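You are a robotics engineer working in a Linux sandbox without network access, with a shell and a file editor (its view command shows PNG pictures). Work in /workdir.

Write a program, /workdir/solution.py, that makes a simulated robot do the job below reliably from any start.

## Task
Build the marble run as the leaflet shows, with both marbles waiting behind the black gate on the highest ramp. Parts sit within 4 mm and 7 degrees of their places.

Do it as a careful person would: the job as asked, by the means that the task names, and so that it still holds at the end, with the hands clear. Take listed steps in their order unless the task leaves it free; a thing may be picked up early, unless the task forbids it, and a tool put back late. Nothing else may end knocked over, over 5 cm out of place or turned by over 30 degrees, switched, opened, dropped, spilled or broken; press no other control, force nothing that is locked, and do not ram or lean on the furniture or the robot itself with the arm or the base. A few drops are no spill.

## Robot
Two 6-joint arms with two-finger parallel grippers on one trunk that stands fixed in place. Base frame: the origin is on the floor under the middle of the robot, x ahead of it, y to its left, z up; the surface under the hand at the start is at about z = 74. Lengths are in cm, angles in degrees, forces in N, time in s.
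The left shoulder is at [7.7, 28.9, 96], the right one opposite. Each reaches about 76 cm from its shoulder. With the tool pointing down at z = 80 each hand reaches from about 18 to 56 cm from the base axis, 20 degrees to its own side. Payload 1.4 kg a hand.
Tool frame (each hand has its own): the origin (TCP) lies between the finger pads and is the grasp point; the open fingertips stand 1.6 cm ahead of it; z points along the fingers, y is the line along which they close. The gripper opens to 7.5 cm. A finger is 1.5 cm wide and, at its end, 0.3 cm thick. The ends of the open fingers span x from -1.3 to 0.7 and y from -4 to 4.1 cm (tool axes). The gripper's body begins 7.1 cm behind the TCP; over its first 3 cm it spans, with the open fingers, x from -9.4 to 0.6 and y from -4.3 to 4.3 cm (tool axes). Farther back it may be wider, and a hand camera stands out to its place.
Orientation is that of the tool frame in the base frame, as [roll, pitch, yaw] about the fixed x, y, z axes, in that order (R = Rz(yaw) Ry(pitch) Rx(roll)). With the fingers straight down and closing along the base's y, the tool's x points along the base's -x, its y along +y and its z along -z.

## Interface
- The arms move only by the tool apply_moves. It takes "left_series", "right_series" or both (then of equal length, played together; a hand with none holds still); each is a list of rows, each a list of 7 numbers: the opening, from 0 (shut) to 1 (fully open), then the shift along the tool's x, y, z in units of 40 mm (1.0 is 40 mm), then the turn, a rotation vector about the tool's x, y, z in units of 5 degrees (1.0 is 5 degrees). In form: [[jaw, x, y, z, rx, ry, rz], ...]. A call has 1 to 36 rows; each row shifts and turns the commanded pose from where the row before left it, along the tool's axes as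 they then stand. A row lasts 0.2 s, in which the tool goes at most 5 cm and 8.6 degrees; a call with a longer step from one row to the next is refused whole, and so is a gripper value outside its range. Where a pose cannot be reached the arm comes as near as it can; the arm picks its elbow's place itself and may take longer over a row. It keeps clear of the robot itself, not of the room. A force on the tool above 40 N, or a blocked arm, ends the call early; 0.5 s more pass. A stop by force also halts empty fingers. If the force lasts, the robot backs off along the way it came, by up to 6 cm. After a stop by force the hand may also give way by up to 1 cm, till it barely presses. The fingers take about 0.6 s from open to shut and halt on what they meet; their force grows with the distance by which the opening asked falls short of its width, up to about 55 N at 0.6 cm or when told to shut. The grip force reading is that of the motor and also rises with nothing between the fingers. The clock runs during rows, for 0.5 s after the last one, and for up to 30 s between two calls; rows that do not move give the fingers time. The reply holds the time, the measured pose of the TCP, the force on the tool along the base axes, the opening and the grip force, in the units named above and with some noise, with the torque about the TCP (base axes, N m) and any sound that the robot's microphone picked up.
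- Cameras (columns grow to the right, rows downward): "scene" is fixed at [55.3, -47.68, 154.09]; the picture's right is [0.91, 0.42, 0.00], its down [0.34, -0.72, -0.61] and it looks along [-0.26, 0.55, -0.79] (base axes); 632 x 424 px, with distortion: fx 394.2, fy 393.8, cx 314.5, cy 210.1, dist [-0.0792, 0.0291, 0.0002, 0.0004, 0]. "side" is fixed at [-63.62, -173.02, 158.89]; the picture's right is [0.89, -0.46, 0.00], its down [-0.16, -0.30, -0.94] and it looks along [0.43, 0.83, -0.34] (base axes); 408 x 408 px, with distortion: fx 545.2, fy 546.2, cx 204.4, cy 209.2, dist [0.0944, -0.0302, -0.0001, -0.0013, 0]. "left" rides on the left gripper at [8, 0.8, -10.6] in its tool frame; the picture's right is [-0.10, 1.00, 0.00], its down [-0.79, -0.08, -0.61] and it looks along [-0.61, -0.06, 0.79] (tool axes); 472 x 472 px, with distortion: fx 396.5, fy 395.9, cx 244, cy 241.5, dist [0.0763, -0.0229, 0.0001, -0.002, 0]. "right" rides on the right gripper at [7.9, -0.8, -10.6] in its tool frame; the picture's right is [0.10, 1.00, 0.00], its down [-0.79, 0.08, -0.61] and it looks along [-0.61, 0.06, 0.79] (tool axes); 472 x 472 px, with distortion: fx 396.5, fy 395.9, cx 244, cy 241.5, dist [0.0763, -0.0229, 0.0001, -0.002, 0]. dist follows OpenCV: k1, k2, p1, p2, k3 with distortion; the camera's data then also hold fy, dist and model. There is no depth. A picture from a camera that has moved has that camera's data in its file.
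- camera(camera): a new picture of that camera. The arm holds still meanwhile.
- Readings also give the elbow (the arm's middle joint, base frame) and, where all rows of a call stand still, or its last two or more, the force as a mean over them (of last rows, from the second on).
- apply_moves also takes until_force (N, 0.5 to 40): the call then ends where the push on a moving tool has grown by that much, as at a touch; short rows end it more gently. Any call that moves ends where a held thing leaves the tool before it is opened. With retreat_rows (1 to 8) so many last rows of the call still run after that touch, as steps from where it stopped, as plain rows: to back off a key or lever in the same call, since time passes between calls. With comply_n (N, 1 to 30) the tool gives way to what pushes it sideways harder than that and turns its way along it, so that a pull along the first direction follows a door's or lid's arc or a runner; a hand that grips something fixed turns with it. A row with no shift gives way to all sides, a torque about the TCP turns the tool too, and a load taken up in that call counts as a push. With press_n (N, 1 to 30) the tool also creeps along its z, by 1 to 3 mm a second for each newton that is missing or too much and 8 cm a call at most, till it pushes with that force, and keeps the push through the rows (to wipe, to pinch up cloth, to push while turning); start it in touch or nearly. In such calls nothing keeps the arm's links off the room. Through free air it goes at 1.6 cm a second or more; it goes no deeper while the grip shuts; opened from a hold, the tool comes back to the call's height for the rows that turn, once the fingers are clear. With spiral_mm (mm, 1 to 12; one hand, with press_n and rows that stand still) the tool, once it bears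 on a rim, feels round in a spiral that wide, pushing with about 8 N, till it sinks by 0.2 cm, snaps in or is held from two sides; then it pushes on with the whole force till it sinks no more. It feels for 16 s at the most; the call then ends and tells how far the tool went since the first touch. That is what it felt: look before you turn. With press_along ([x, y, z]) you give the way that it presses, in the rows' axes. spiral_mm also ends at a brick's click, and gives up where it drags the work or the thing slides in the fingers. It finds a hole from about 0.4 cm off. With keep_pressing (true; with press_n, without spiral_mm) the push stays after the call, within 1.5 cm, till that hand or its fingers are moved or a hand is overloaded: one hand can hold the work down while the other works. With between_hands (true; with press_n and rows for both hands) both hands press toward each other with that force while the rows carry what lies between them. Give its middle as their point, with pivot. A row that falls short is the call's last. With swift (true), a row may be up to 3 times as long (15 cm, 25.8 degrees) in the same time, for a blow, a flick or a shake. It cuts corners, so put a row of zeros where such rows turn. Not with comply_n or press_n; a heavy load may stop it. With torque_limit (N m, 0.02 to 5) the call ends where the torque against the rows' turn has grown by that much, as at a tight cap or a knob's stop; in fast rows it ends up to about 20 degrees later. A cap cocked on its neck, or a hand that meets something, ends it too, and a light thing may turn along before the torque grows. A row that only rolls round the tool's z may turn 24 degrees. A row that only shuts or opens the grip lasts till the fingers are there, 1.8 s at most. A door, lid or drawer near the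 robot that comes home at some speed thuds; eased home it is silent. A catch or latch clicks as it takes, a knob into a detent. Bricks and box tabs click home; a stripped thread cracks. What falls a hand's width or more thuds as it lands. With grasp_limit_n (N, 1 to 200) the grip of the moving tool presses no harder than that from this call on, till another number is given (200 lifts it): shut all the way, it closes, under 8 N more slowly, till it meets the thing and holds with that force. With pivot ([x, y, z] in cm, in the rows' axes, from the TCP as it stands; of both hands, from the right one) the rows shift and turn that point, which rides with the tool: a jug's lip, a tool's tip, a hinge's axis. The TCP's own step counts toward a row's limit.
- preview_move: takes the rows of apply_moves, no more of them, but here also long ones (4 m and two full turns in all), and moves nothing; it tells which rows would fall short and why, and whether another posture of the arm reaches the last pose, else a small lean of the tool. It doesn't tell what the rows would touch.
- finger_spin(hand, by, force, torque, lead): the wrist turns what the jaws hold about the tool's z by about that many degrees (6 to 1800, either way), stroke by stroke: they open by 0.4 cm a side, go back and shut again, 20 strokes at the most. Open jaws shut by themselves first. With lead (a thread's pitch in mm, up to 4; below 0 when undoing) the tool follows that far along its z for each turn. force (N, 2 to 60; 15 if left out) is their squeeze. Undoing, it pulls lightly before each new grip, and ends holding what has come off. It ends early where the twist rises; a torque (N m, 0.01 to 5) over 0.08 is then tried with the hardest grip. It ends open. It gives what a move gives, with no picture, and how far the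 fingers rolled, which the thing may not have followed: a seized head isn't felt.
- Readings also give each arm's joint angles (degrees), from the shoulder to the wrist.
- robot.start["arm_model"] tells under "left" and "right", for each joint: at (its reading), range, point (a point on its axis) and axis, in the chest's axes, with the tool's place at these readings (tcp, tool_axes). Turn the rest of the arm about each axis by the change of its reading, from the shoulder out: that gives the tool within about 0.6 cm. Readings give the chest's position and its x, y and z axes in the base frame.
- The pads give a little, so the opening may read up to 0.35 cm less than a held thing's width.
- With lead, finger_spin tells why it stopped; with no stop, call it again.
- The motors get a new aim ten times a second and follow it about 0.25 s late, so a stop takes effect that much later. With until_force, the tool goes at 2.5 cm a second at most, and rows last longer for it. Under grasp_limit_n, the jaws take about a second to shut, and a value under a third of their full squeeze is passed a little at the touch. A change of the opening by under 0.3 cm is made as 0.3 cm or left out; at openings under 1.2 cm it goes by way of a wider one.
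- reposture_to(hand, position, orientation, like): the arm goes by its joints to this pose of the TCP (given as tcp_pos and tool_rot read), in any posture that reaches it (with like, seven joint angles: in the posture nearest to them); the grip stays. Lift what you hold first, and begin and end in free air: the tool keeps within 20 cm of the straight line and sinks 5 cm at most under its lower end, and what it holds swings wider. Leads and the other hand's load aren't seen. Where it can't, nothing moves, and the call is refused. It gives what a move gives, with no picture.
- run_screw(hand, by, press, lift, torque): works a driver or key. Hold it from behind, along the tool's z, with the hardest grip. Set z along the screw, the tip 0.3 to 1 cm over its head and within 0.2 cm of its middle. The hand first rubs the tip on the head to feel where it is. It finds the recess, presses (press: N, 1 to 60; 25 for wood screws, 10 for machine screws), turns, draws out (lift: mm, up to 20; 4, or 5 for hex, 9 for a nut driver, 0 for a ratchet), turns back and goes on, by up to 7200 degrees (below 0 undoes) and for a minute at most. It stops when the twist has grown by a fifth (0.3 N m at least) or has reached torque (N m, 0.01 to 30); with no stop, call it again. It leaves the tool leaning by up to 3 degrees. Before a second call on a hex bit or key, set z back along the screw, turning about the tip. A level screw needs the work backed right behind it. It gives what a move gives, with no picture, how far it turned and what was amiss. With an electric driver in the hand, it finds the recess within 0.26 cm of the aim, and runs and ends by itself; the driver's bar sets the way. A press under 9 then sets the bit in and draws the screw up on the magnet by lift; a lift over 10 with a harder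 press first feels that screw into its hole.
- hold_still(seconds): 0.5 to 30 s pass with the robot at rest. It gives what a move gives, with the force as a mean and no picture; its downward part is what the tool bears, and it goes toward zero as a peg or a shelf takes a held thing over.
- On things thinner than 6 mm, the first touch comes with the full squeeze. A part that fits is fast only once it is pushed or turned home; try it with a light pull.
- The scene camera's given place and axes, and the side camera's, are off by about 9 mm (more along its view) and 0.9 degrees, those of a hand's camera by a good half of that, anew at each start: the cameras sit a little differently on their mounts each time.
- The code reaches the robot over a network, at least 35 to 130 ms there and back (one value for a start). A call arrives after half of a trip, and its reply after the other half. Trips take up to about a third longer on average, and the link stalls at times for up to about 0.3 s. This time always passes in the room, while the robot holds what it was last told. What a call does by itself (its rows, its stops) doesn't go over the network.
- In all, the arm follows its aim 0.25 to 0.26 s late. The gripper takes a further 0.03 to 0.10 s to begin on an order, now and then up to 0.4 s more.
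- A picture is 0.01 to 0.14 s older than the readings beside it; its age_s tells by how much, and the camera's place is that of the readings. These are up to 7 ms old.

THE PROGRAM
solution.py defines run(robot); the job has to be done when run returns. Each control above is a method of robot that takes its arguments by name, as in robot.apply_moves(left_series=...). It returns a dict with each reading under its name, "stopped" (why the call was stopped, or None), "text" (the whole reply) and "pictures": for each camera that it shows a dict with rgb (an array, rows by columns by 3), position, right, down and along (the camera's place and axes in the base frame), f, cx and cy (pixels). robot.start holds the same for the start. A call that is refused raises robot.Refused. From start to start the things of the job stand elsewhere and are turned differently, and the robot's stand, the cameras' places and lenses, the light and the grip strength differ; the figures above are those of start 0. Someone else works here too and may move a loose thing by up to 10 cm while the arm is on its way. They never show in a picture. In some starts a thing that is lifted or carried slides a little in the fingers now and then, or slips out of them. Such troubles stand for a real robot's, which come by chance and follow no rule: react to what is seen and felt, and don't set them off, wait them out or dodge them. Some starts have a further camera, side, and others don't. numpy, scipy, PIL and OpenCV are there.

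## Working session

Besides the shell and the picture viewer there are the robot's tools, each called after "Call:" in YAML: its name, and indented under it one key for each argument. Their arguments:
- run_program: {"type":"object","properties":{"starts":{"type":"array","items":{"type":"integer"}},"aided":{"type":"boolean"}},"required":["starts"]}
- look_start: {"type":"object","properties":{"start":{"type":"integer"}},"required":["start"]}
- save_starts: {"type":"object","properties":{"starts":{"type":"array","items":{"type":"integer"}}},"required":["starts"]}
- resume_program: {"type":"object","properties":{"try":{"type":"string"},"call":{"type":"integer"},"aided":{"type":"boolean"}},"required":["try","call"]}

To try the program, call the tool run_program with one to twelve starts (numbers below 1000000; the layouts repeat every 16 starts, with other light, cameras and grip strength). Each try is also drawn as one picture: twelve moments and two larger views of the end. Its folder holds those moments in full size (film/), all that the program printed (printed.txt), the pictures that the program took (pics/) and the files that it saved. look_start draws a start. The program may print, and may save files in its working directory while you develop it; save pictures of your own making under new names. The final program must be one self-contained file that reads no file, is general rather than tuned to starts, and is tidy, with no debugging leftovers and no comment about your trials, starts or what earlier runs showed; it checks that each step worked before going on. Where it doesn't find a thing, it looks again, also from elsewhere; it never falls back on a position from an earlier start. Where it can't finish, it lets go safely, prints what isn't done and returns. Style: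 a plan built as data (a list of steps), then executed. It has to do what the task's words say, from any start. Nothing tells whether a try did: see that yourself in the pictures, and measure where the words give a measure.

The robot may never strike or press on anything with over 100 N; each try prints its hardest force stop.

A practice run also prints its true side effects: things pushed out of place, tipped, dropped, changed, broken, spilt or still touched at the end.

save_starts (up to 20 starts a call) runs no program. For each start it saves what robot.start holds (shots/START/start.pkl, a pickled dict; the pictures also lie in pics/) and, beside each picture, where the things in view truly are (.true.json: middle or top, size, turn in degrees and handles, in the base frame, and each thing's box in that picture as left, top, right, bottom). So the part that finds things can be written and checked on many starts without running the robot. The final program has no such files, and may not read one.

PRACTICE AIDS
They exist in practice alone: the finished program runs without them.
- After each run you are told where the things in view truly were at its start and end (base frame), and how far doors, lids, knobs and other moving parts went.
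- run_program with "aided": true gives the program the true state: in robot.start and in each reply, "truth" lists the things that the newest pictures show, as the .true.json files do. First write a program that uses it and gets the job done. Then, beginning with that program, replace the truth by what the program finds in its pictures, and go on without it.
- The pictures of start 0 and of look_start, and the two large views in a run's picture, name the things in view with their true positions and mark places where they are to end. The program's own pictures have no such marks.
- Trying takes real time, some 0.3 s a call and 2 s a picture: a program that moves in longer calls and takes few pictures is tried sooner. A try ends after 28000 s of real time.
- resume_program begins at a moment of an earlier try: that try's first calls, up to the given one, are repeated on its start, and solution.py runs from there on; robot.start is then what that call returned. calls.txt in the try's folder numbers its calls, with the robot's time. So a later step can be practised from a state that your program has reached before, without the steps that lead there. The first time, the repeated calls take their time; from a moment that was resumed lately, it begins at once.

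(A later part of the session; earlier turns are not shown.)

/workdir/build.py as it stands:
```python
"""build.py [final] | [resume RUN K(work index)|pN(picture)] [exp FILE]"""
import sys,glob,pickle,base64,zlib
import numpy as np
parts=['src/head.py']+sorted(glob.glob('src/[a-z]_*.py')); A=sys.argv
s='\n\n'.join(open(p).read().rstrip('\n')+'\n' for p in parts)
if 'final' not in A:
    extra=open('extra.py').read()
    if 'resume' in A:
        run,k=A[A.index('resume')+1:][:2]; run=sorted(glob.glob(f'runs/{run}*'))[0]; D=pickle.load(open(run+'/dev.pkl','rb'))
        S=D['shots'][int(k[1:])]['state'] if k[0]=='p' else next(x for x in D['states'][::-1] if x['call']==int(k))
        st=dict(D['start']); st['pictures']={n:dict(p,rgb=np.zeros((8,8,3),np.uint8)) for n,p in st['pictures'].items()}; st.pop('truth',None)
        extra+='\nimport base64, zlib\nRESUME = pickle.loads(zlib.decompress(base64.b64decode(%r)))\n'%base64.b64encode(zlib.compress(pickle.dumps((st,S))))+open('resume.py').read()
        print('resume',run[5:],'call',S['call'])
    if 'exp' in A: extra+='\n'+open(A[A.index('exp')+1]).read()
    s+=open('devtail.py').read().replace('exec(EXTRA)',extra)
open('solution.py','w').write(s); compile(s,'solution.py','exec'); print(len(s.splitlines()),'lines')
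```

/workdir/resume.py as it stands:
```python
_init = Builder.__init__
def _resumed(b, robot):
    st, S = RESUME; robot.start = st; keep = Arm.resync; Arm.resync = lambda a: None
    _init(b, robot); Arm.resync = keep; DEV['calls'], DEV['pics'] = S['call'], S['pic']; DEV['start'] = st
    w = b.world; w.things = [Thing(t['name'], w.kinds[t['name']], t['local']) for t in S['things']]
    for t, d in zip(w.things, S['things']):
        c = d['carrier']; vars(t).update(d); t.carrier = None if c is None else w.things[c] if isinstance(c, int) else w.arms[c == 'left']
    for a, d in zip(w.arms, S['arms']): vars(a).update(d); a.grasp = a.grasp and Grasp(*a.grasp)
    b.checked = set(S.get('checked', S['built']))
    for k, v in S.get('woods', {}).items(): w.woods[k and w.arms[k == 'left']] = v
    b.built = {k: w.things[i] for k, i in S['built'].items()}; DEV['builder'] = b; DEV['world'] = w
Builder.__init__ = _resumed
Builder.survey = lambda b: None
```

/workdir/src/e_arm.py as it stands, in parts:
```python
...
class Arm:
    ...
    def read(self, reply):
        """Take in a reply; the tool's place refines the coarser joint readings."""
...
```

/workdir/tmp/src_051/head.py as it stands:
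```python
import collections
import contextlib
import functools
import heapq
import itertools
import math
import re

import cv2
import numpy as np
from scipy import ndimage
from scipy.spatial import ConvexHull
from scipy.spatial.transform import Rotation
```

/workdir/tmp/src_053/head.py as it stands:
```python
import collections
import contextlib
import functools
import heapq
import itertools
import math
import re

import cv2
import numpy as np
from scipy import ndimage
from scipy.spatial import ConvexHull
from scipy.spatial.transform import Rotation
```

```bash
cd /workdir && python3 build.py && cp -r src tmp/src_055 && python3 -c "import ast;ast.parse(open('solution.py').read())"
```

```text
3026 lines
```

Call:
run_program:
  starts: [229,245,240,241,242,247,248,250,255]

```text
start 229: the program ran to its end; ended at 1239 s after 513 calls; force stops 0; side effects: none; picture: runs/055_start229/film.png
truly, at the start (base frame, cm): marble run base middle [34.1, 2.8, 75.5], turned 60.0 degrees; catch cup middle [32.3, -20.5, 76.3], turned -102.0 degrees; red post middle [45.6, -22.9, 83.2], turned -102.0 degrees; wooden ramp middle [24.5, 27.6, 78.4], turned -83.0 degrees; yellow post middle [44.0, -30.2, 81.4], turned -102.0 degrees; wooden ramp middle [30.9, 28.4, 78.4], turned -83.0 degrees; green post middle [39.8, -21.6, 79.6], turned -102.0 degrees; wooden ramp middle [37.2, 29.2, 78.4], turned -83.0 degrees; blue post middle [38.6, -25.4, 77.8], turned -14.0 degrees; wooden ramp middle [43.6, 30.0, 78.4], turned -83.0 degrees; start gate middle [30.6, -28.3, 76.7], turned -102.0 degrees; glass marble middle [25.4, -17.9, 76.3], turned -102.0 degrees; glass marble middle [23.9, -24.7, 76.3], turned -102.0 degrees; post board middle [34.0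, -24.4, 75.1], turned -102.0 degrees; ramp board middle [33.2, 28.7, 75.6], turned -83.0 degrees; marble run leaflet middle [70.2, 0.6, 87.3], turned -80.0 degrees
truly, at the end (base frame, cm): marble run base middle [34.1, 2.8, 75.5], turned 60.0 degrees; catch cup middle [31.2, 11.3, 78.0], turned 106.0 degrees; red post middle [29.4, 6.7, 82.9], turned -30.0 degrees; wooden ramp middle [29.6, 7.2, 92.4], turned -120.0 degrees; yellow post middle [30.2, -1.9, 81.1], turned -30.0 degrees; wooden ramp middle [29.7, -1.6, 88.8], turned -30.0 degrees; green post middle [38.8, -1.0, 79.3], turned -29.0 degrees; wooden ramp middle [38.5, -1.6, 85.2], turned 61.0 degrees; blue post middle [37.9, 7.5, 77.5], turned -120.0 degrees; wooden ramp middle [38.4, 7.2, 81.6], turned 150.0 degrees; start gate middle [28.0, 4.1, 93.4], turned -120.0 degrees; glass marble middle [29.9, 7.6, 93.3], turned 136.0 degrees; glass marble middle [28.7, 5.4, 93.0], turned -176.0 degrees
yellow post: the yellow post is not where it was
gate: the gate is not where it was
The marble run is built.
[513c 192p 339s] end, robot time 1239.3 MB 276

start 245: the program ran to its end; ended at 1249 s after 1042 calls; force stops 0; side effects: none; picture: runs/055_start245/film.png
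truly, at the start (base frame, cm): marble run base middle [34.1, 2.8, 75.5], turned 60.0 degrees; catch cup middle [32.3, -20.5, 76.3], turned -102.0 degrees; red post middle [45.6, -22.9, 83.2], turned -102.0 degrees; wooden ramp middle [24.5, 27.6, 78.4], turned -83.0 degrees; yellow post middle [44.0, -30.2, 81.4], turned -102.0 degrees; wooden ramp middle [30.9, 28.4, 78.4], turned -83.0 degrees; green post middle [39.8, -21.6, 79.6], turned -102.0 degrees; wooden ramp middle [37.2, 29.2, 78.4], turned -83.0 degrees; blue post middle [38.6, -25.4, 77.8], turned -14.0 degrees; wooden ramp middle [43.6, 30.0, 78.4], turned -83.0 degrees; start gate middle [30.6, -28.3, 76.7], turned -102.0 degrees; glass marble middle [25.4, -17.9, 76.3], turned -102.0 degrees; glass marble middle [23.9, -24.7, 76.3], turned -102.0 degrees; ramp board middle [33.2, 28.7, 75.6], turned -83.0 degrees; post board middle [34.0, -24.4, 75.1], turned -102.0 degrees; marble run leaflet middle [70.2, 0.6, 87.3], turned -80.0 degrees
truly, at the end (base frame, cm): marble run base middle [34.1, 2.8, 75.5], turned 60.0 degrees; catch cup middle [31.4, 11.3, 78.0], turned -72.0 degrees; red post middle [29.4, 6.6, 82.9], turned 150.0 degrees; wooden ramp middle [29.6, 7.2, 92.4], turned -120.0 degrees; yellow post middle [30.2, -1.9, 81.1], turned -30.0 degrees; wooden ramp middle [29.7, -1.6, 88.8], turned -30.0 degrees; green post middle [38.8, -1.0, 79.3], turned -29.0 degrees; wooden ramp middle [38.5, -1.6, 85.2], turned 61.0 degrees; blue post middle [37.9, 7.5, 77.5], turned -120.0 degrees; wooden ramp middle [38.4, 7.2, 81.6], turned 150.0 degrees; start gate middle [28.0, 4.1, 93.4], turned -120.0 degrees; glass marble middle [28.7, 5.4, 93.0], turned -161.0 degrees; glass marble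 middle [29.9, 7.6, 93.3], turned -62.0 degrees
second marble: no direct way to bring a marble to its place
second marble: no direct way to bring a marble to its place
second marble: no direct way to bring a marble to its place
The marble run is built.
[1042c 180p 264s] end, robot time 1248.9 MB 260

start 240: the program ran to its end; ended at 1127 s after 516 calls; force stops 0; side effects: none; picture: runs/055_start240/film.png
truly, at the start (base frame, cm): marble run base middle [41.3, -2.3, 75.5], turned -94.0 degrees; catch cup middle [31.9, -22.5, 76.3], turned -93.0 degrees; red post middle [45.4, -22.8, 83.2], turned -93.0 degrees; wooden ramp middle [24.0, 22.3, 78.4], turned -71.0 degrees; yellow post middle [45.0, -30.3, 81.4], turned -93.0 degrees; wooden ramp middle [30.1, 24.5, 78.4], turned -71.0 degrees; green post middle [39.4, -22.5, 79.6], turned -93.0 degrees; wooden ramp middle [36.1, 26.6, 78.4], turned -71.0 degrees; blue post middle [35.7, -30.2, 77.8], turned 119.0 degrees; wooden ramp middle [43.7, 23.7, 78.1], turned -68.0 degrees; start gate middle [31.5, -30.5, 76.7], turned -93.0 degrees; glass marble middle [21.8, -11.6, 75.2], turned 93.0 degrees; glass marble middle [24.3, -28.1, 76.3], turned -93.0 degrees; post board middle [34.2, -26.2, 75.1], turned -93.0 degrees; ramp board middle [32.3, 25.2, 75.6], turned -71.0 degrees; marble run leaflet middle [66.9, 4.3, 87.3], turned -95.0 degrees
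truly, at the end (base frame, cm): marble run base middle [41.3, -2.3, 75.5], turned -94.0 degrees; catch cup middle [47.5, -8.7, 78.0], turned -97.0 degrees; red post middle [47.2, -3.7, 82.9], turned -94.0 degrees; wooden ramp middle [47.2, -4.3, 92.4], turned 87.0 degrees; yellow post middle [42.7, 3.6, 81.1], turned -4.0 degrees; wooden ramp middle [35.4, -0.3, 85.2], turned -94.0 degrees; green post middle [35.4, -0.9, 79.3], turned -94.0 degrees; wooden ramp middle [39.3, -8.2, 81.6], turned -4.0 degrees; blue post middle [39.9, -8.3, 77.5], turned 176.0 degrees; wooden ramp middle [43.3, 3.6, 88.8], turned 176.0 degrees; start gate middle [47.4, -0.9, 93.4], turned 87.0 degrees; glass marble middle [47.3, -4.8, 93.3], turned -152.0 degrees; glass marble middle [47.5, -2.4, 93.0], turned 35.0 degrees
gate: the gate was not gripped as meant
The marble run is built.
[516c 194p 132s] end, robot time 1127.2 MB 258

start 241: the program ran to its end; ended at 2141 s after 1239 calls; force stops 0; side effects: none; picture: runs/055_start241/film.png
truly, at the start (base frame, cm): marble run base middle [38.0, 2.0, 75.5], turned 46.0 degrees; catch cup middle [35.7, -20.8, 76.3], turned -91.0 degrees; red post middle [49.2, -20.6, 83.2], turned -91.0 degrees; wooden ramp middle [32.4, 27.8, 78.4], turned -90.0 degrees; yellow post middle [49.0, -28.1, 81.4], turned -91.0 degrees; wooden ramp middle [38.8, 27.8, 78.4], turned -90.0 degrees; green post middle [43.2, -20.5, 79.6], turned -91.0 degrees; wooden ramp middle [45.2, 27.8, 78.4], turned -90.0 degrees; blue post middle [43.0, -28.0, 77.8], turned -91.0 degrees; wooden ramp middle [51.6, 27.8, 78.4], turned -90.0 degrees; start gate middle [35.5, -28.8, 76.7], turned -91.0 degrees; glass marble middle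 [27.6, -16.5, 76.1], turned 42.0 degrees; glass marble middle [28.2, -26.7, 76.3], turned -91.0 degrees; ramp board middle [41.2, 27.8, 75.6], turned -90.0 degrees; post board middle [38.1, -24.4, 75.1], turned -91.0 degrees; marble run leaflet middle [72.4, 7.4, 87.3], turned -105.0 degrees
truly, at the end (base frame, cm): marble run base middle [38.0, 2.0, 75.5], turned 46.0 degrees; catch cup middle [37.5, 11.0, 78.0], turned -45.0 degrees; red post middle [34.4, 6.9, 82.9], turned -45.0 degrees; wooden ramp middle [43.3, 5.3, 81.6], turned 136.0 degrees; yellow post middle [33.1, -1.6, 81.1], turned 46.0 degrees; wooden ramp middle [41.2, -3.3, 85.2], turned 46.0 degrees; green post middle [41.6, -2.8, 79.3], turned 136.0 degrees; wooden ramp middle [31.7, 2.8, 78.6], turned 161.0 degrees; blue post middle [42.9, 5.7, 77.5], turned -44.0 degrees; wooden ramp middle [32.7, -1.2, 88.8], turned -44.0 degrees; start gate middle [35.5, -28.8, 76.7], turned -91.0 degrees; glass marble middle [27.6, -16.5, 76.1], turned 42.0 degrees; glass marble middle [28.2, -26.7, 76.3], turned -91.0 degrees; ramp board middle [41.2, 27.8, 75.6], turned -90.0 degrees; marble run leaflet middle [72.4, 7.4, 87.3], turned -105.0 degrees
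ramp on the green post: the base is not where it was
ramp on the green post: the ramp does not sit as the leaflet shows
green post: the green post does not sit as the leaflet shows
ramp on the green post: the ramp is not where it was
ramp on the green post: the ramp is not where it was
yellow post: the yellow post cannot be lined up
yellow post: the yellow post cannot be lined up
yellow post: the yellow post cannot be lined up
ramp on the yellow post: the ramp is not where it was
ramp on the yellow post: the ramp is not where it was
ramp on the yellow post: the ramp is not where it was
ramp on the yellow post: the ramp is not where it was
ramp on the yellow post: the ramp is not where it was
ramp on the yellow post: the ramp is not where it was
ramp on the yellow post: the ramp is not where it was
ramp on the red post: no direct way to bring a ramp to its place
ramp on the red post: no direct way to bring a ramp to its place
ramp on the red post: no direct way to bring a ramp to its place
~~~~^^^^^^^^^^^^
  File "solution.py", line 2930, in g
    r = f(self, *a, **k)
  File "solution.py", line 1253, in follow
    self.send(np.where(moving, aims + aims[-1:] * 2 + [self.lead(path[-1])], self.aim))
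    ~~~~~~~~~^^^^^^^^^^^^^^^^^^^^^^^^^^^^^^^^^^^^^^^^^^^^^^^^^^^^^^^^^^^^^^^^^^^^^^^^^^
  File "solution.py", line 2930, in g
    r = f(self, *a, **k)
  File "solution.py", line 1211, in send
    reply = self.robot.apply_moves(**{self.name + '_series': some.tolist()}, **options)
  File "solution.py", line 2918, in g
    if time.process_time() > 750: raise RuntimeError('practice limit')
                                  ^^^^^^^^^^^^^^^^^^^^^^^^^^^^^^^^^^^^
RuntimeError: practice limit

[1239c 294p 758s] end, robot time 2141.0 MB 332

start 242: the program ran to its end; ended at 954 s after 433 calls; force stops 0; side effects: none; picture: runs/055_start242/film.png
truly, at the start (base frame, cm): marble run base middle [44.0, 4.0, 75.5], turned 153.0 degrees; catch cup middle [41.0, -21.9, 76.3], turned -90.0 degrees; red post middle [54.5, -21.4, 83.2], turned -90.0 degrees; wooden ramp middle [34.5, 29.4, 78.4], turned -93.0 degrees; yellow post middle [54.5, -28.9, 81.4], turned -90.0 degrees; wooden ramp middle [40.9, 29.1, 78.4], turned -93.0 degrees; green post middle [48.5, -21.4, 79.6], turned -90.0 degrees; wooden ramp middle [47.2, 28.7, 78.4], turned -93.0 degrees; blue post middle [48.5, -28.9, 77.8], turned -90.0 degrees; wooden ramp middle [53.6, 28.4, 78.4], turned -93.0 degrees; start gate middle [41.0, -29.9, 76.7], turned -90.0 degrees; glass marble middle [29.3, -14.5, 75.2], turned 56.0 degrees; glass marble middle [33.7, -27.9, 76.3], turned -90.0 degrees; ramp board middle [43.3, 28.9, 75.6], turned -93.0 degrees; post board middle [43.5, -25.4, 75.1], turned -90.0 degrees
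truly, at the end (base frame, cm): marble run base middle [44.0, 4.0, 75.5], turned 153.0 degrees; catch cup middle [35.7, 0.9, 78.0], turned -161.0 degrees; red post middle [40.4, -0.9, 82.9], turned 153.0 degrees; wooden ramp middle [39.4, 8.2, 81.6], turned -117.0 degrees; yellow post middle [48.9, 0.4, 81.1], turned -27.0 degrees; wooden ramp middle [48.2, 8.6, 85.2], turned 153.0 degrees; green post middle [47.6, 8.9, 79.3], turned -27.0 degrees; wooden ramp middle [48.6, -0.2, 88.8], turned 63.0 degrees; blue post middle [39.1, 7.6, 77.5], turned -117.0 degrees; wooden ramp middle [39.8, -0.6, 92.4], turned -27.0 degrees; start gate middle [42.9, -2.3, 93.4], turned -27.0 degrees; glass marble middle [39.4, -0.3, 93.3], turned 30.0 degrees; glass marble middle [41.7, -1.3, 93.0], turned 169.0 degrees
The marble run is built.
[433c 152p 106s] end, robot time 953.5 MB 195

start 247: the program ran to its end; ended at 1214 s after 551 calls; force stops 0; side effects: none; picture: runs/055_start247/film.png
truly, at the start (base frame, cm): marble run base middle [37.7, -8.2, 75.5], turned -23.0 degrees; catch cup middle [31.3, -30.5, 76.3], turned -3.0 degrees; red post middle [43.6, -28.9, 83.2], turned -77.0 degrees; wooden ramp middle [22.5, 18.3, 78.4], turned -92.0 degrees; yellow post middle [45.3, -36.2, 81.4], turned -77.0 degrees; wooden ramp middle [28.9, 18.1, 78.4], turned -92.0 degrees; green post middle [37.7, -30.2, 79.6], turned -77.0 degrees; wooden ramp middle [35.3, 17.9, 78.4], turned -92.0 degrees; blue post middle [39.5, -37.5, 77.8], turned -77.0 degrees; wooden ramp middle [41.7, 17.6, 78.4], turned -92.0 degrees; start gate middle [32.4, -40.3, 76.7], turned -77.0 degrees; glass marble middle [23.2, -33.2, 76.3], turned -77.0 degrees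; glass marble middle [26.8, -40.0, 76.1], turned -37.0 degrees; ramp board middle [31.3, 18.0, 75.6], turned -92.0 degrees; post board middle [33.8, -35.3, 75.1], turned -77.0 degrees; marble run leaflet middle [68.3, -11.7, 87.3], turned -90.0 degrees
truly, at the end (base frame, cm): marble run base middle [37.7, -8.2, 75.5], turned -23.0 degrees; catch cup middle [45.8, -4.5, 78.0], turned -131.0 degrees; red post middle [41.0, -3.1, 82.9], turned -23.0 degrees; wooden ramp middle [41.5, -3.3, 92.4], turned 157.0 degrees; yellow post middle [32.6, -4.9, 81.1], turned 67.0 degrees; wooden ramp middle [42.6, -12.1, 81.6], turned 67.0 degrees; green post middle [34.4, -13.4, 79.3], turned -23.0 degrees; wooden ramp middle [33.9, -13.1, 85.2], turned -23.0 degrees; blue post middle [42.8, -11.5, 77.5], turned -113.0 degrees; wooden ramp middle [32.8, -4.4, 88.8], turned -113.0 degrees; start gate middle [38.3, -2.0, 93.4], turned 157.0 degrees; glass marble middle [41.9, -3.6, 93.3], turned 29.0 degrees; glass marble middle [39.6, -2.8, 93.0], turned 128.0 degrees
ramp on the red post: the ramp has slid in the fingers
gate: the gate has slid in the fingers
gate: the gate has slid in the fingers
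gate: the right arm cannot reach that far
The marble run is built.
[551c 203p 168s] end, robot time 1214.1 MB 262

start 248: the program ran to its end; ended at 955 s after 456 calls; force stops 0; side effects: none; picture: runs/055_start248/film.png
truly, at the start (base frame, cm): marble run base middle [41.9, 6.5, 75.5], turned 164.0 degrees; catch cup middle [42.0, -21.5, 76.3], turned -90.0 degrees; red post middle [55.5, -21.0, 83.2], turned -90.0 degrees; wooden ramp middle [34.4, 29.2, 78.4], turned -91.0 degrees; yellow post middle [55.5, -28.5, 81.4], turned -90.0 degrees; wooden ramp middle [40.8, 29.2, 78.4], turned -91.0 degrees; green post middle [49.5, -21.0, 79.6], turned -90.0 degrees; wooden ramp middle [47.2, 29.1, 78.4], turned -91.0 degrees; blue post middle [46.3, -30.8, 77.8], turned 119.0 degrees; wooden ramp middle [53.6, 29.0, 78.4], turned -91.0 degrees; start gate middle [42.0, -29.5, 76.7], turned -90.0 degrees; glass marble middle [35.4, -11.7, 75.2], turned 10.0 degrees; glass marble middle [34.7, -27.5, 76.3], turned -90.0 degrees; ramp board middle [43.2, 29.1, 75.6], turned -91.0 degrees; post board middle [44.5, -25.0, 75.1], turned -90.0 degrees
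truly, at the end (base frame, cm): marble run base middle [41.9, 6.5, 75.5], turned 164.0 degrees; catch cup middle [34.4, 1.9, 78.0], turned -46.0 degrees; red post middle [39.3, 1.0, 82.9], turned -16.0 degrees; wooden ramp middle [36.6, 9.7, 81.6], turned -106.0 degrees; yellow post middle [47.4, 3.9, 81.1], turned -16.0 degrees; wooden ramp middle [45.1, 11.9, 85.2], turned 164.0 degrees; green post middle [44.5, 12.0, 79.3], turned -16.0 degrees; wooden ramp middle [38.7, 1.2, 92.4], turned -16.0 degrees; blue post middle [36.4, 9.1, 77.5], turned -16.0 degrees; wooden ramp middle [47.2, 3.3, 88.8], turned 74.0 degrees; start gate middle [42.0, 0.2, 93.4], turned -16.0 degrees; glass marble middle [38.2, 1.2, 93.3], turned 39.0 degrees; glass marble middle [40.7, 1.0, 93.0], turned -162.0 degrees
The marble run is built.
[456c 153p 110s] end, robot time 954.6 MB 203

start 250: the program ran to its end; ended at 988 s after 438 calls; force stops 0; side effects: none; picture: runs/055_start250/film.png
truly, at the start (base frame, cm): marble run base middle [36.5, -6.6, 75.5], turned 151.0 degrees; catch cup middle [33.0, -29.3, 76.3], turned 46.0 degrees; red post middle [45.5, -31.0, 83.2], turned -90.0 degrees; wooden ramp middle [27.2, 22.1, 78.4], turned -94.0 degrees; yellow post middle [45.5, -38.5, 81.4], turned -90.0 degrees; wooden ramp middle [33.5, 21.6, 78.4], turned -94.0 degrees; green post middle [39.5, -31.0, 79.6], turned -90.0 degrees; wooden ramp middle [39.9, 21.2, 78.4], turned -94.0 degrees; blue post middle [36.4, -40.7, 77.8], turned -149.0 degrees; wooden ramp middle [46.3, 20.7, 78.4], turned -94.0 degrees; start gate middle [32.0, -39.5, 76.7], turned -90.0 degrees; glass marble middle [25.0, -23.2, 75.2], turned -8.0 degrees; glass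 marble middle [22.7, -35.7, 76.1], turned 11.0 degrees; post board middle [34.5, -35.0, 75.1], turned -90.0 degrees; ramp board middle [35.9, 21.5, 75.6], turned -94.0 degrees; marble run leaflet middle [68.2, -8.1, 87.3], turned -101.0 degrees
truly, at the end (base frame, cm): marble run base middle [36.5, -6.6, 75.5], turned 151.0 degrees; catch cup middle [28.0, -9.4, 78.0], turned -30.0 degrees; red post middle [32.7, -11.3, 82.9], turned 61.0 degrees; wooden ramp middle [32.1, -2.2, 81.6], turned -119.0 degrees; yellow post middle [41.2, -10.4, 81.1], turned -29.0 degrees; wooden ramp middle [40.9, -2.1, 85.2], turned 151.0 degrees; green post middle [40.3, -1.8, 79.3], turned -29.0 degrees; wooden ramp middle [40.9, -10.9, 88.8], turned 61.0 degrees; blue post middle [31.8, -2.7, 77.5], turned -29.0 degrees; wooden ramp middle [32.1, -11.0, 92.4], turned -29.0 degrees; start gate middle [35.1, -12.8, 93.4], turned -29.0 degrees; glass marble middle [31.7, -10.8, 93.3], turned 52.0 degrees; glass marble middle [33.9, -12.0, 93.0], turned 131.0 degrees
The marble run is built.
[438c 160p 132s] end, robot time 987.6 MB 261

start 255: the program ran to its end; ended at 1102 s after 497 calls; force stops 0; side effects: none; picture: runs/055_start255/film.png
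truly, at the start (base frame, cm): marble run base middle [46.5, -4.5, 75.5], turned -81.0 degrees; catch cup middle [42.0, -28.5, 76.3], turned 104.0 degrees; red post middle [56.3, -27.6, 83.2], turned -92.0 degrees; wooden ramp middle [33.9, 20.7, 78.4], turned -77.0 degrees; yellow post middle [56.1, -35.1, 81.4], turned -92.0 degrees; wooden ramp middle [40.1, 22.2, 78.4], turned -77.0 degrees; green post middle [50.3, -27.4, 79.6], turned -92.0 degrees; wooden ramp middle [46.3, 23.6, 78.4], turned -77.0 degrees; blue post middle [50.1, -34.9, 77.8], turned -92.0 degrees; wooden ramp middle [52.6, 25.0, 78.4], turned -77.0 degrees; start gate middle [42.5, -35.7, 76.7], turned -92.0 degrees; glass marble middle [45.6, -20.1, 75.2], turned 151.0 degrees; glass marble middle [35.3, -33.4, 76.3], turned -92.0 degrees; post board middle [45.2, -31.2, 75.1], turned -92.0 degrees; ramp board middle [42.4, 22.7, 75.6], turned -77.0 degrees
truly, at the end (base frame, cm): marble run base middle [46.5, -4.5, 75.5], turned -81.0 degrees; catch cup middle [54.0, -9.3, 78.0], turned 98.0 degrees; red post middle [52.6, -4.5, 82.9], turned -81.0 degrees; wooden ramp middle [52.7, -5.2, 92.4], turned 99.0 degrees; yellow post middle [46.6, 1.6, 81.1], turned -80.0 degrees; wooden ramp middle [47.2, 1.7, 88.8], turned -170.0 degrees; green post middle [40.5, -4.5, 79.3], turned -81.0 degrees; wooden ramp middle [40.4, -3.9, 85.2], turned -81.0 degrees; blue post middle [46.5, -10.6, 77.5], turned -81.0 degrees; wooden ramp middle [45.9, -10.7, 81.6], turned 9.0 degrees; start gate middle [52.2, -1.7, 93.4], turned -81.0 degrees; glass marble middle [53.0, -5.5, 93.3], turned 142.0 degrees; glass marble middle [52.1, -3.2, 93.0], turned 126.0 degrees
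The marble run is built.
[497c 187p 126s] end, robot time 1101.7 MB 210
```

```bash
cd /workdir && ./lg 055_start241 "WORK green post" | cut -c1-165 | grep -v "  \. " | head -130
```

```text
[169c 66p 42s] WORK green post
[169c 66p 43s] route green post [42.17 -21.03 79.61] ['take right 1.5 [-.4 . 3.8] [.5 . -.9]', 'put right .8 [-.4 . 3.8] [.5 . -.9]']
[172c 67p 43s] loose green post [41.92 -21.03 79.83] .76/149 [.19 .01 .12 .23 .59 .04]
[174c 68p 43s] loose green post [41.9 -21.11 79.86] .68/156 [.19 .01 .13 .23 .4 -1.15]
[179c 68p 43s] grip right 0 1.91
[181c 69p 44s] held by right .83/146 [-.15 .01 .26 -.74 -1.17 .12]
[181c 69p 44s] WORK green post
[181c 69p 44s] route green post [41.96 -21.17 84.01] ['put right .7 [-.7 -. 4.1] [.5 -. -.9]']
[189c 73p 45s] lined up h 2.52 [.01 .01 -.08 .34 .15] bias [. . .] 
[193c 74p 45s] pressed to 1.10: h 1.13 F [-.3 -1. -.4] slid [. -. .] 
[196c 75p 46s] pressed to -.40: h -.09 F [-.6 -2.1 .2] slid [. -. .] 
[196c 75p 46s] entered h -.09 off .07 
[197c 75p 46s] grip right 5.6 5.63
[199c 76p 46s] CHECK green post right .64/933/0.7 .77/147/0.8 .78/147/0.8 [-.08 .01 -.03 .06 -.38 -.06] 
[199c 76p 46s] WORK ramp on the green post
[199c 76p 47s] route ramp [44.61 27.62 78.47] ['take left 1.7 [.2 . 3.8] [. . -1.]', 'put left 1.5 [.2 . 3.8] [. . -1.]']
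[203c 77p 47s] loose ramp [44.59 27.66 78.6] .83/332 [-.04 .04 .19 .13 -.25 .09]
[205c 78p 48s] loose ramp [44.55 27.59 78.63] .78/367 [. -.01 -. .21 -.37 -.02]
[207c 78p 48s] grip left 0 3.74
[209c 79p 48s] held by left .68/316 [.05 -. -.03 .01 -.03 .19]
[209c 79p 48s] WORK ramp on the green post
[209c 79p 48s] route ramp [44.55 27.54 83.07] ['put left 2.3 [.1 -. 3.7] [-. -. -1.]']
[234c 90p 53s] lined up h 2.96 [.1 -.03 -.01 -.68 -.07] bias [-. -. .] 
[238c 91p 53s] pressed to 1.10: h .98 F [-6.1 7.6 -3.1] slid [. -. -.] 
[241c 92p 54s] pressed to -.40: h .48 F [-8.3 8.1 -2.] slid [. -. -.] 
[244c 93p 54s] pressed to -.90: h .57 F [-8. 7.7 -1.2] slid [. . .] 
[244c 93p 54s] entered h .57 off .18 
[245c 93p 54s] resync left
[247c 94p 55s] side views 0 ray [-.37 -.32 -.87]
[247c 94p 55s] TROUBLE no free way for the right arm
[256c 99p 56s] lined up h 2.84 [.01 .01 -.02 -.22 .01] bias [. . .] 
[260c 100p 56s] pressed to 1.10: h 2.23 F [-1.8 1.7 .5] slid [. . .] 
[260c 100p 56s] entered h 2.23 off .19 
[272c 106p 58s] lined up h 2.74 [.01 -.02 -.04 -.09 .03] bias [-.02 .01 -.] 
[276c 107p 59s] pressed to 1.10: h 2.24 F [-4.3 4.2 -.7] slid [-. . -.] 
[276c 107p 59s] entered h 2.24 off .25 
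[280c 109p 59s] lined up h 2.68 [.03 -.02 .07 -.21 .03] bias [-.02 -.05 .] 
[284c 110p 60s] pressed to 1.10: h 2.24 F [-1. .4 -.4] slid [. -. .] 
[284c 110p 60s] entered h 2.24 off .25 
[292c 114p 61s] lined up h 2.99 [-.04 -.01 -.08 -.15 -.02] bias [.07 .07 .] 
[296c 115p 62s] pressed to 1.10: h 2.22 F [-1.9 1. .4] slid [. . .] 
[296c 115p 62s] entered h 2.22 off .26 
[298c 116p 62s] side views 1 ray [-.36 -.33 -.87] [-30. -. 10.]
[314c 126p 65s] lined up h 2.69 [-.03 . .61 -.49 -.13] bias [-.2 -.1 .15] 
[319c 128p 65s] pressed to 1.10: h -.05 F [-3.2 2.4 -1.4] slid [-. . -.] 
[319c 128p 65s] entered h -.05 off .63 
[322c 128p 66s] grip left 7.1 7.13
[324c 129p 66s] CHECK ramp on the green post gone .44/646/0.4 .14/335/0.9 .24/274/0.7 
[324c 129p 66s] WORK ramp on the green post
[325c 129p 66s] resync left
[328c 130p 66s] CHECK ramp on the green post gone .44/1186/0.6 .15/504/1.0 .29/375/0.9 
[330c 131p 67s] CHECK ramp on the green post gone .46/1214/0.6 .17/507/1.0 .32/525/1.0 
[332c 132p 68s] CHECK ramp on the green post gone .48/1221/0.6 .21/478/1.0 .35/425/0.8 
[334c 133p 68s] TROUBLE the base is not where it was
[337c 134p 69s] WORK ramp on the green post
[338c 134p 69s] resync left
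[341c 135p 69s] CHECK ramp on the green post gone .43/1219/0.6 .15/505/1.0 .31/473/0.9 
[343c 136p 70s] CHECK ramp on the green post gone .48/1223/0.6 .23/446/0.9 .28/433/0.8 
[345c 137p 70s] CHECK ramp on the green post gone .49/1227/0.6 .23/446/0.9 .19/478/0.9 
[347c 138p 71s] CHECK ramp on the green post gone .43/1177/0.6 .15/504/1.0 .21/466/0.9 
[347c 138p 71s] forget ramp [40.62 -3.51 85.32]
[347c 138p 71s] TROUBLE the ramp does not sit as the leaflet shows
[347c 138p 71s] WORK green post
[349c 139p 71s] CHECK green post gone .51/890/0.6 .00/147/0.8 .00/147/0.8 
[351c 140p 72s] CHECK green post gone .55/1057/0.7 .00/147/0.8 .00/147/0.8 
[353c 141p 72s] CHECK green post gone .44/1042/0.7 .00/147/0.8 .00/147/0.8 
[355c 142p 72s] CHECK green post gone .55/823/0.6 .00/147/0.8 .00/147/0.8 
[355c 142p 72s] forget green post [40.87 -3.4 79.56]
[355c 142p 72s] TROUBLE the green post does not sit as the leaflet shows
[355c 142p 72s] WORK ramp on the blue post
[358c 143p 73s] CHECK ramp on the blue post right .70/713/0.6 .77/501/1.0 .77/501/1.0 [-.01 -.16 .06 -2.33 .15 .74] 
[358c 143p 73s] WORK green post
[364c 145p 139s] resync right
[368c 147p 159s] route green post [38.06 -.54 77.6] None
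[368c 147p 161s] route green post [38.06 -.54 77.6] ['take right 3.3 [-.6 . 3.7] [.8 . -.6]', 'put right 6.9 [-.6 . 3.7] [.8 . -.6]']
[370c 148p 162s] loose green post [37.97 -.69 77.58] .66/109 [.01 -.02 -.03 .12 .88 .12]
[376c 149p 162s] loose green post [37.94 -.7 77.85] .67/147 [.04 -.44 -.03 .84 .21 .05]
[378c 149p 162s] grip right 0 1.91
[380c 150p 163s] held by right .72/113 [.22 . -.02 -.42 .3 .43]
[380c 150p 163s] WORK green post
[380c 150p 163s] route green post [38.03 -.89 82.1] None
[380c 150p 164s] route green post [38.03 -.89 82.1] ['put right 5.1 [-.7 . 3.8] [.8 -. -.6]']
[384c 151p 165s] side views 0 ray [.64 -.55 -.54]
[384c 151p 165s] TROUBLE no free way for the left arm
[399c 159p 168s] lined up h 2.95 [-.01 -.02 -.05 -.23 .18] bias [. -. -.] 
[403c 160p 168s] pressed to 1.10: h 1.08 F [1.6 3.8 -.3] slid [-. . .] 
[406c 161p 168s] pressed to -.40: h -.08 F [.8 1.9 -.7] slid [-. -. -.] 
[406c 161p 168s] entered h -.08 off .14 
[407c 161p 168s] grip right 5.6 5.63
[409c 162p 168s] CHECK green post right .86/259/0.2 .95/55/0.3 .98/57/0.3 [-.01 .05 -.03 -.3 .05 .24] 
[409c 162p 168s] WORK ramp on the green post
[409c 162p 169s] route ramp [39.24 -5.58 81.64] ['take right 2.7 [-1.9 . 4.] [.2 . -1.]', 'put right .7 [-1.9 . 4.] [.2 . -1.]']
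[413c 163p 170s] forget ramp [39.24 -5.58 81.64]
[413c 163p 177s] TROUBLE the ramp is not where it was
[417c 164p 177s] WORK ramp on the green post
[426c 167p 258s] resync left
[431c 169p 344s] route ramp [31.07 1.91 78.52] ['take left .7 [. -.6 1.2] [. 1. .]', 'pass right 3.8 [-.3 . 3.8] [.2 . -1.]', 'put right .7 [-.3 . 3.8] [.2 . -1.]']
[433c 170p 345s] forget ramp [31.07 1.91 78.52]
[433c 170p 352s] TROUBLE the ramp is not where it was
[435c 171p 352s] WORK ramp on the green post
[437c 172p 379s] route ramp [30.74 1.7 78.71] None
[437c 172p 379s] route ramp [38.25 27.66 78.79] ['take left 1.4 [-.2 . 3.8] [. . -1.]', 'put left 1.7 [-.2 . 3.8] [. . -1.]']
[439c 173p 380s] loose ramp [38.15 27.54 78.58] .85/296 [-.01 -.03 -. .18 .01 .11]
[441c 174p 380s] loose ramp [38.09 27.49 78.61] .81/297 [. . -. .43 .04 -.]
[443c 174p 380s] grip left 0 3.74
[445c 175p 380s] held by left .76/300 [-.02 -. -.03 .11 .13 .1]
[445c 175p 380s] WORK ramp on the green post
[445c 175p 381s] route ramp [37.83 27.5 83.] ['put left 1.8 [-.2 . 3.9] [. . -1.]']
[458c 181p 384s] lined up h 2.94 [-.03 .02 .18 .49 .09] bias [. . .] 
[462c 182p 384s] pressed to 1.10: h .53 F [6.3 -4.9 .4] slid [. -. -.] 
[465c 183p 385s] pressed to -.40: h -.00 F [-3.3 1.2 -1.1] slid [. -. -.] 
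[465c 183p 385s] entered h -.00 off .07 
[466c 183p 385s] grip left 7.1 7.13
[468c 184p 385s] CHECK ramp on the green post right .73/672/0.4 .81/294/0.7 .82/294/0.7 [-.07 -.01 .02 -.06 -.44 .01] 
[468c 184p 385s] WORK yellow post
[468c 184p 386s] route yellow post [47.98 -28.73 81.41] ['take right .2 [-.2 . 5.8] [. . -1.]', 'put right 1.1 [-.2 . 5.8] [. . -1.]']
[469c 184p 386s] resync left
[472c 185p 387s] loose yellow post [48.05 -28.75 81.32] .84/166 [.43 -.02 .03 -.6 -.43 -.13]
[474c 186p 387s] loose yellow post [48.06 -28.75 81.49] .88/211 [.42 -.01 .02 -.25 -.26 .02]
[479c 186p 387s] grip right 0 1.91
[481c 187p 387s] held by right .90/204 [.12 -.01 -.03 .33 -.17 -.77]
[481c 187p 387s] WORK yellow post
[481c 187p 388s] route yellow post [48. -28.68 85.52] ['put right 1.1 [-.1 . 5.9] [-. . -1.]']
[484c 187p 389s] resync right
[487c 188p 389s] resync right
[508c 198p 393s] TROUBLE the yellow post cannot be lined up
[510c 198p 393s] grip right 0 1.91
[510c 198p 393s] WORK yellow post
[510c 198p 393s] route yellow post [32.17 -2.16 92.09] ['put right 1.3 [-. -.2 6.] [-. . -1.]']
[514c 199p 394s] resync right
```

```bash
cd /workdir && python3 view.py 055_start241 4 0.9 90 91 93 94:none 100:none 127:none 128:none 130:none; ./lg 055_start241 "WORK ramp on the green post" -v | cut -c1-190 | sed -n 12,62p
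```

```text
90; left; ramp 0.68/316; base+blue +green+cup+ramp 0.84/220
91; left; ramp 0.66/316; base+blue +green+cup+ramp 0.81/181
93; left; ramp 0.65/316; base+blue +green+cup+ramp 0.86/154
94; left
100; left
127; left
128; right
130; right
[211c 79p 49s] . follow left [-.22 .82 -.98 .31 -.33 .26]
[212c 79p 49s] . follow left [-.13 -.12 -1.03 .26 -.32 .36]
[213c 80p 49s] . see h 5.87 miss [.27 -.36 -2.48 -2.59 -.2] held .68/316 [-. -.01 -.02] build .82/284 [-.01 -.09 -.23]
[215c 81p 49s] . see h 2.37 miss [-.15 .11 .39 -.01 -.22] held .66/316 [. -. .] build .85/208 [-.06 .04 .07]
[216c 81p 49s] . pulse [. . . .36 . .] -> [.01 .01 -.42 .47 -.01 -.01] K [.8]
[217c 82p 50s] . see h 2.53 miss [-.05 -. .16 -.24 -.23] held .66/316 [. -. .] build .83/217 [.05 -.07 .]
[218c 82p 50s] . pulse [. . . .06 . .] -> [.03 .01 -.07 .03 -.01 .01] K [.72]
[219c 83p 50s] . see h 2.55 miss [-.05 -. .13 -.25 -.23] held .65/316 [. . .] build .83/217 [-.01 -.03 .01]
[220c 83p 50s] . pulse [. . . .06 . .] -> [-.03 -.05 -.6 .53 .01 .] K [.74]
[221c 84p 51s] . see h 2.85 miss [-.05 -. .01 -.39 -.23] held .67/316 [. -. .] build .83/219 [. .03 .01]
[222c 84p 51s] . pulse [. . . .05 . .06] -> [.08 .04 -.2 .58 . .1] K [.54 .69]
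[223c 85p 51s] . see h 2.95 miss [.09 -.17 -.35 -.71 -.29] held .66/316 [. . .] build .84/229 [-.05 -.04 -.04]
[224c 85p 51s] . pulse [. . . -.38 . .] -> [-.16 -.03 -.4 -.17 -.01 .01] K [1.34]
[225c 86p 51s] . see h 3.14 miss [-.05 -.01 -.04 -.46 -.31] held .68/316 [-. . -.] build .85/223 [.09 .07 .01]
[226c 86p 51s] . pulse [. . . .06 . .] -> [.09 .05 -.03 .43 -. -.01] K [.4]
[227c 87p 52s] . see h 3.13 miss [.07 -.14 -.35 -.72 -.3] held .67/316 [. . -.] build .84/230 [-.07 -.04 -.02]
[228c 87p 52s] . pulse [. . . -.27 -.13 -.23] -> [-.07 -.03 .11 -.37 -.11 -.19] K [1.49 .62 .98]
[229c 88p 52s] . see h 3.09 miss [-.03 -.04 -.07 -.52 -.12] held .68/316 [. -. .] build .84/226 [.02 . .02]
[230c 88p 52s] . pulse [. . . . -.14 .] -> [.07 -. .21 .21 -.09 .] K [.64]
[231c 89p 53s] . see h 2.99 miss [.16 -.16 -.29 -.89 -.11] held .66/316 [. . .] build .85/229 [.01 -.05 -.01]
[232c 89p 53s] . pulse [. . . -.45 .04 -.1] -> [.06 -.03 -. -.58 .02 .] K [1.42 .89 1.01]
[233c 90p 53s] . see h 2.98 miss [-.04 .07 .21 -.46 -.12] held .68/316 [-. -. -.] build .84/220 [-.03 -.02 .03]
[234c 90p 53s] . pulse [. . . .15 .04 .] -> [.05 -.04 .11 .27 -.02 -.01] K [.4 .91]
[234c 90p 53s] lined up h 2.96 [.1 -.03 -.01 -.68 -.07] bias [-. -. .] 
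[235c 90p 53s] . follow left [-.07 .86 -.08 .04 -.01 .01]
[236c 90p 53s] . follow left [-.09 .84 -1.14 .66 -.19 -.09]
[238c 91p 53s] . see h .98 miss [-.31 .4 1.03 .61 -.05] held .66/316 [. -. -.] build .81/181 [. .08 .01]
[238c 91p 53s] pressed to 1.10: h .98 F [-6.1 7.6 -3.1] slid [. -. -.] 
[239c 91p 53s] . follow left [-.15 -.22 -.8 .83 -.04 -.03]
[241c 92p 54s] . see h .48 miss [-.48 .46 1.65 1.53 -.04] held .66/316 [. -. -.] build .85/152 [.06 .1 -.05]
[241c 92p 54s] pressed to -.40: h .48 F [-8.3 8.1 -2.] slid [. -. -.] 
[242c 92p 54s] . follow left [.01 -.35 -1.62 1.73 .14 -.03]
[244c 93p 54s] . see h .57 miss [-.48 .4 1.56 1.59 -.02] held .65/316 [. . .] build .86/154 [-.01 -.04 -.02]
[244c 93p 54s] pressed to -.90: h .57 F [-8. 7.7 -1.2] slid [. . .] 
[244c 93p 54s] entered h .57 off .18 
[245c 93p 54s] resync left
[246c 93p 54s] . follow left [.08 .74 -2.21 .87 -.26 .01]
[247c 94p 54s] . see h 4.04 miss [.04 .04 -1.14 -1.34 .04] held .66/316 [-. -. -.] build .83/253 [-.05 -.1 .02]
[247c 94p 55s] side views 0 ray [-.37 -.32 -.87]
[247c 94p 55s] TROUBLE no free way for the right arm
[248c 95p 55s] . see h 4.04 miss [.04 .04 -1.15 -1.32 .04] held .67/316 [. -. .] build .84/250 [-. . -.]
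[250c 96p 55s] . see h 2.74 miss [.05 .01 .06 -.25 .02] held .66/316 [. -. .] build .85/219 [.04 -.02 .04]
[251c 96p 55s] . pulse [. . . -.06 .13 .] -> [.02 .07 -.27 -.11 .09 -.] K [1.32 .96]
[252c 97p 56s] . see h 2.83 miss [-.07 .1 .17 -.04 .01] held .66/316 [. -. .] build .83/213 [-.01 -.01 -.02]
[253c 97p 56s] . pulse [. . . .25 .05 .] -> [-.05 -.02 -. .01 -.08 .] K [.4 .99]
[254c 98p 56s] . see h 2.83 miss [-.06 .09 .2 -.03 .01] held .66/316 [. -. .] build .83/213 [. . .01]
[255c 98p 56s] . pulse [. . . .23 .05 .] -> [-.02 -.02 -.01 .3 -.03 .] K [.57 1.1]
[256c 99p 56s] . see h 2.84 miss [.01 .01 -.02 -.22 .01] held .66/316 [. -. .] build .84/219 [-.01 .02 .01]
[256c 99p 56s] lined up h 2.84 [.01 .01 -.02 -.22 .01] bias [. . .] 
[258c 99p 56s] . follow left [.04 -.96 -.63 .74 .15 -.06]
[260c 100p 56s] . see h 2.23 miss [-.15 .06 .43 .58 .03] held .67/316 [. . .] build .84/206 [-.02 -.01 .02]
```

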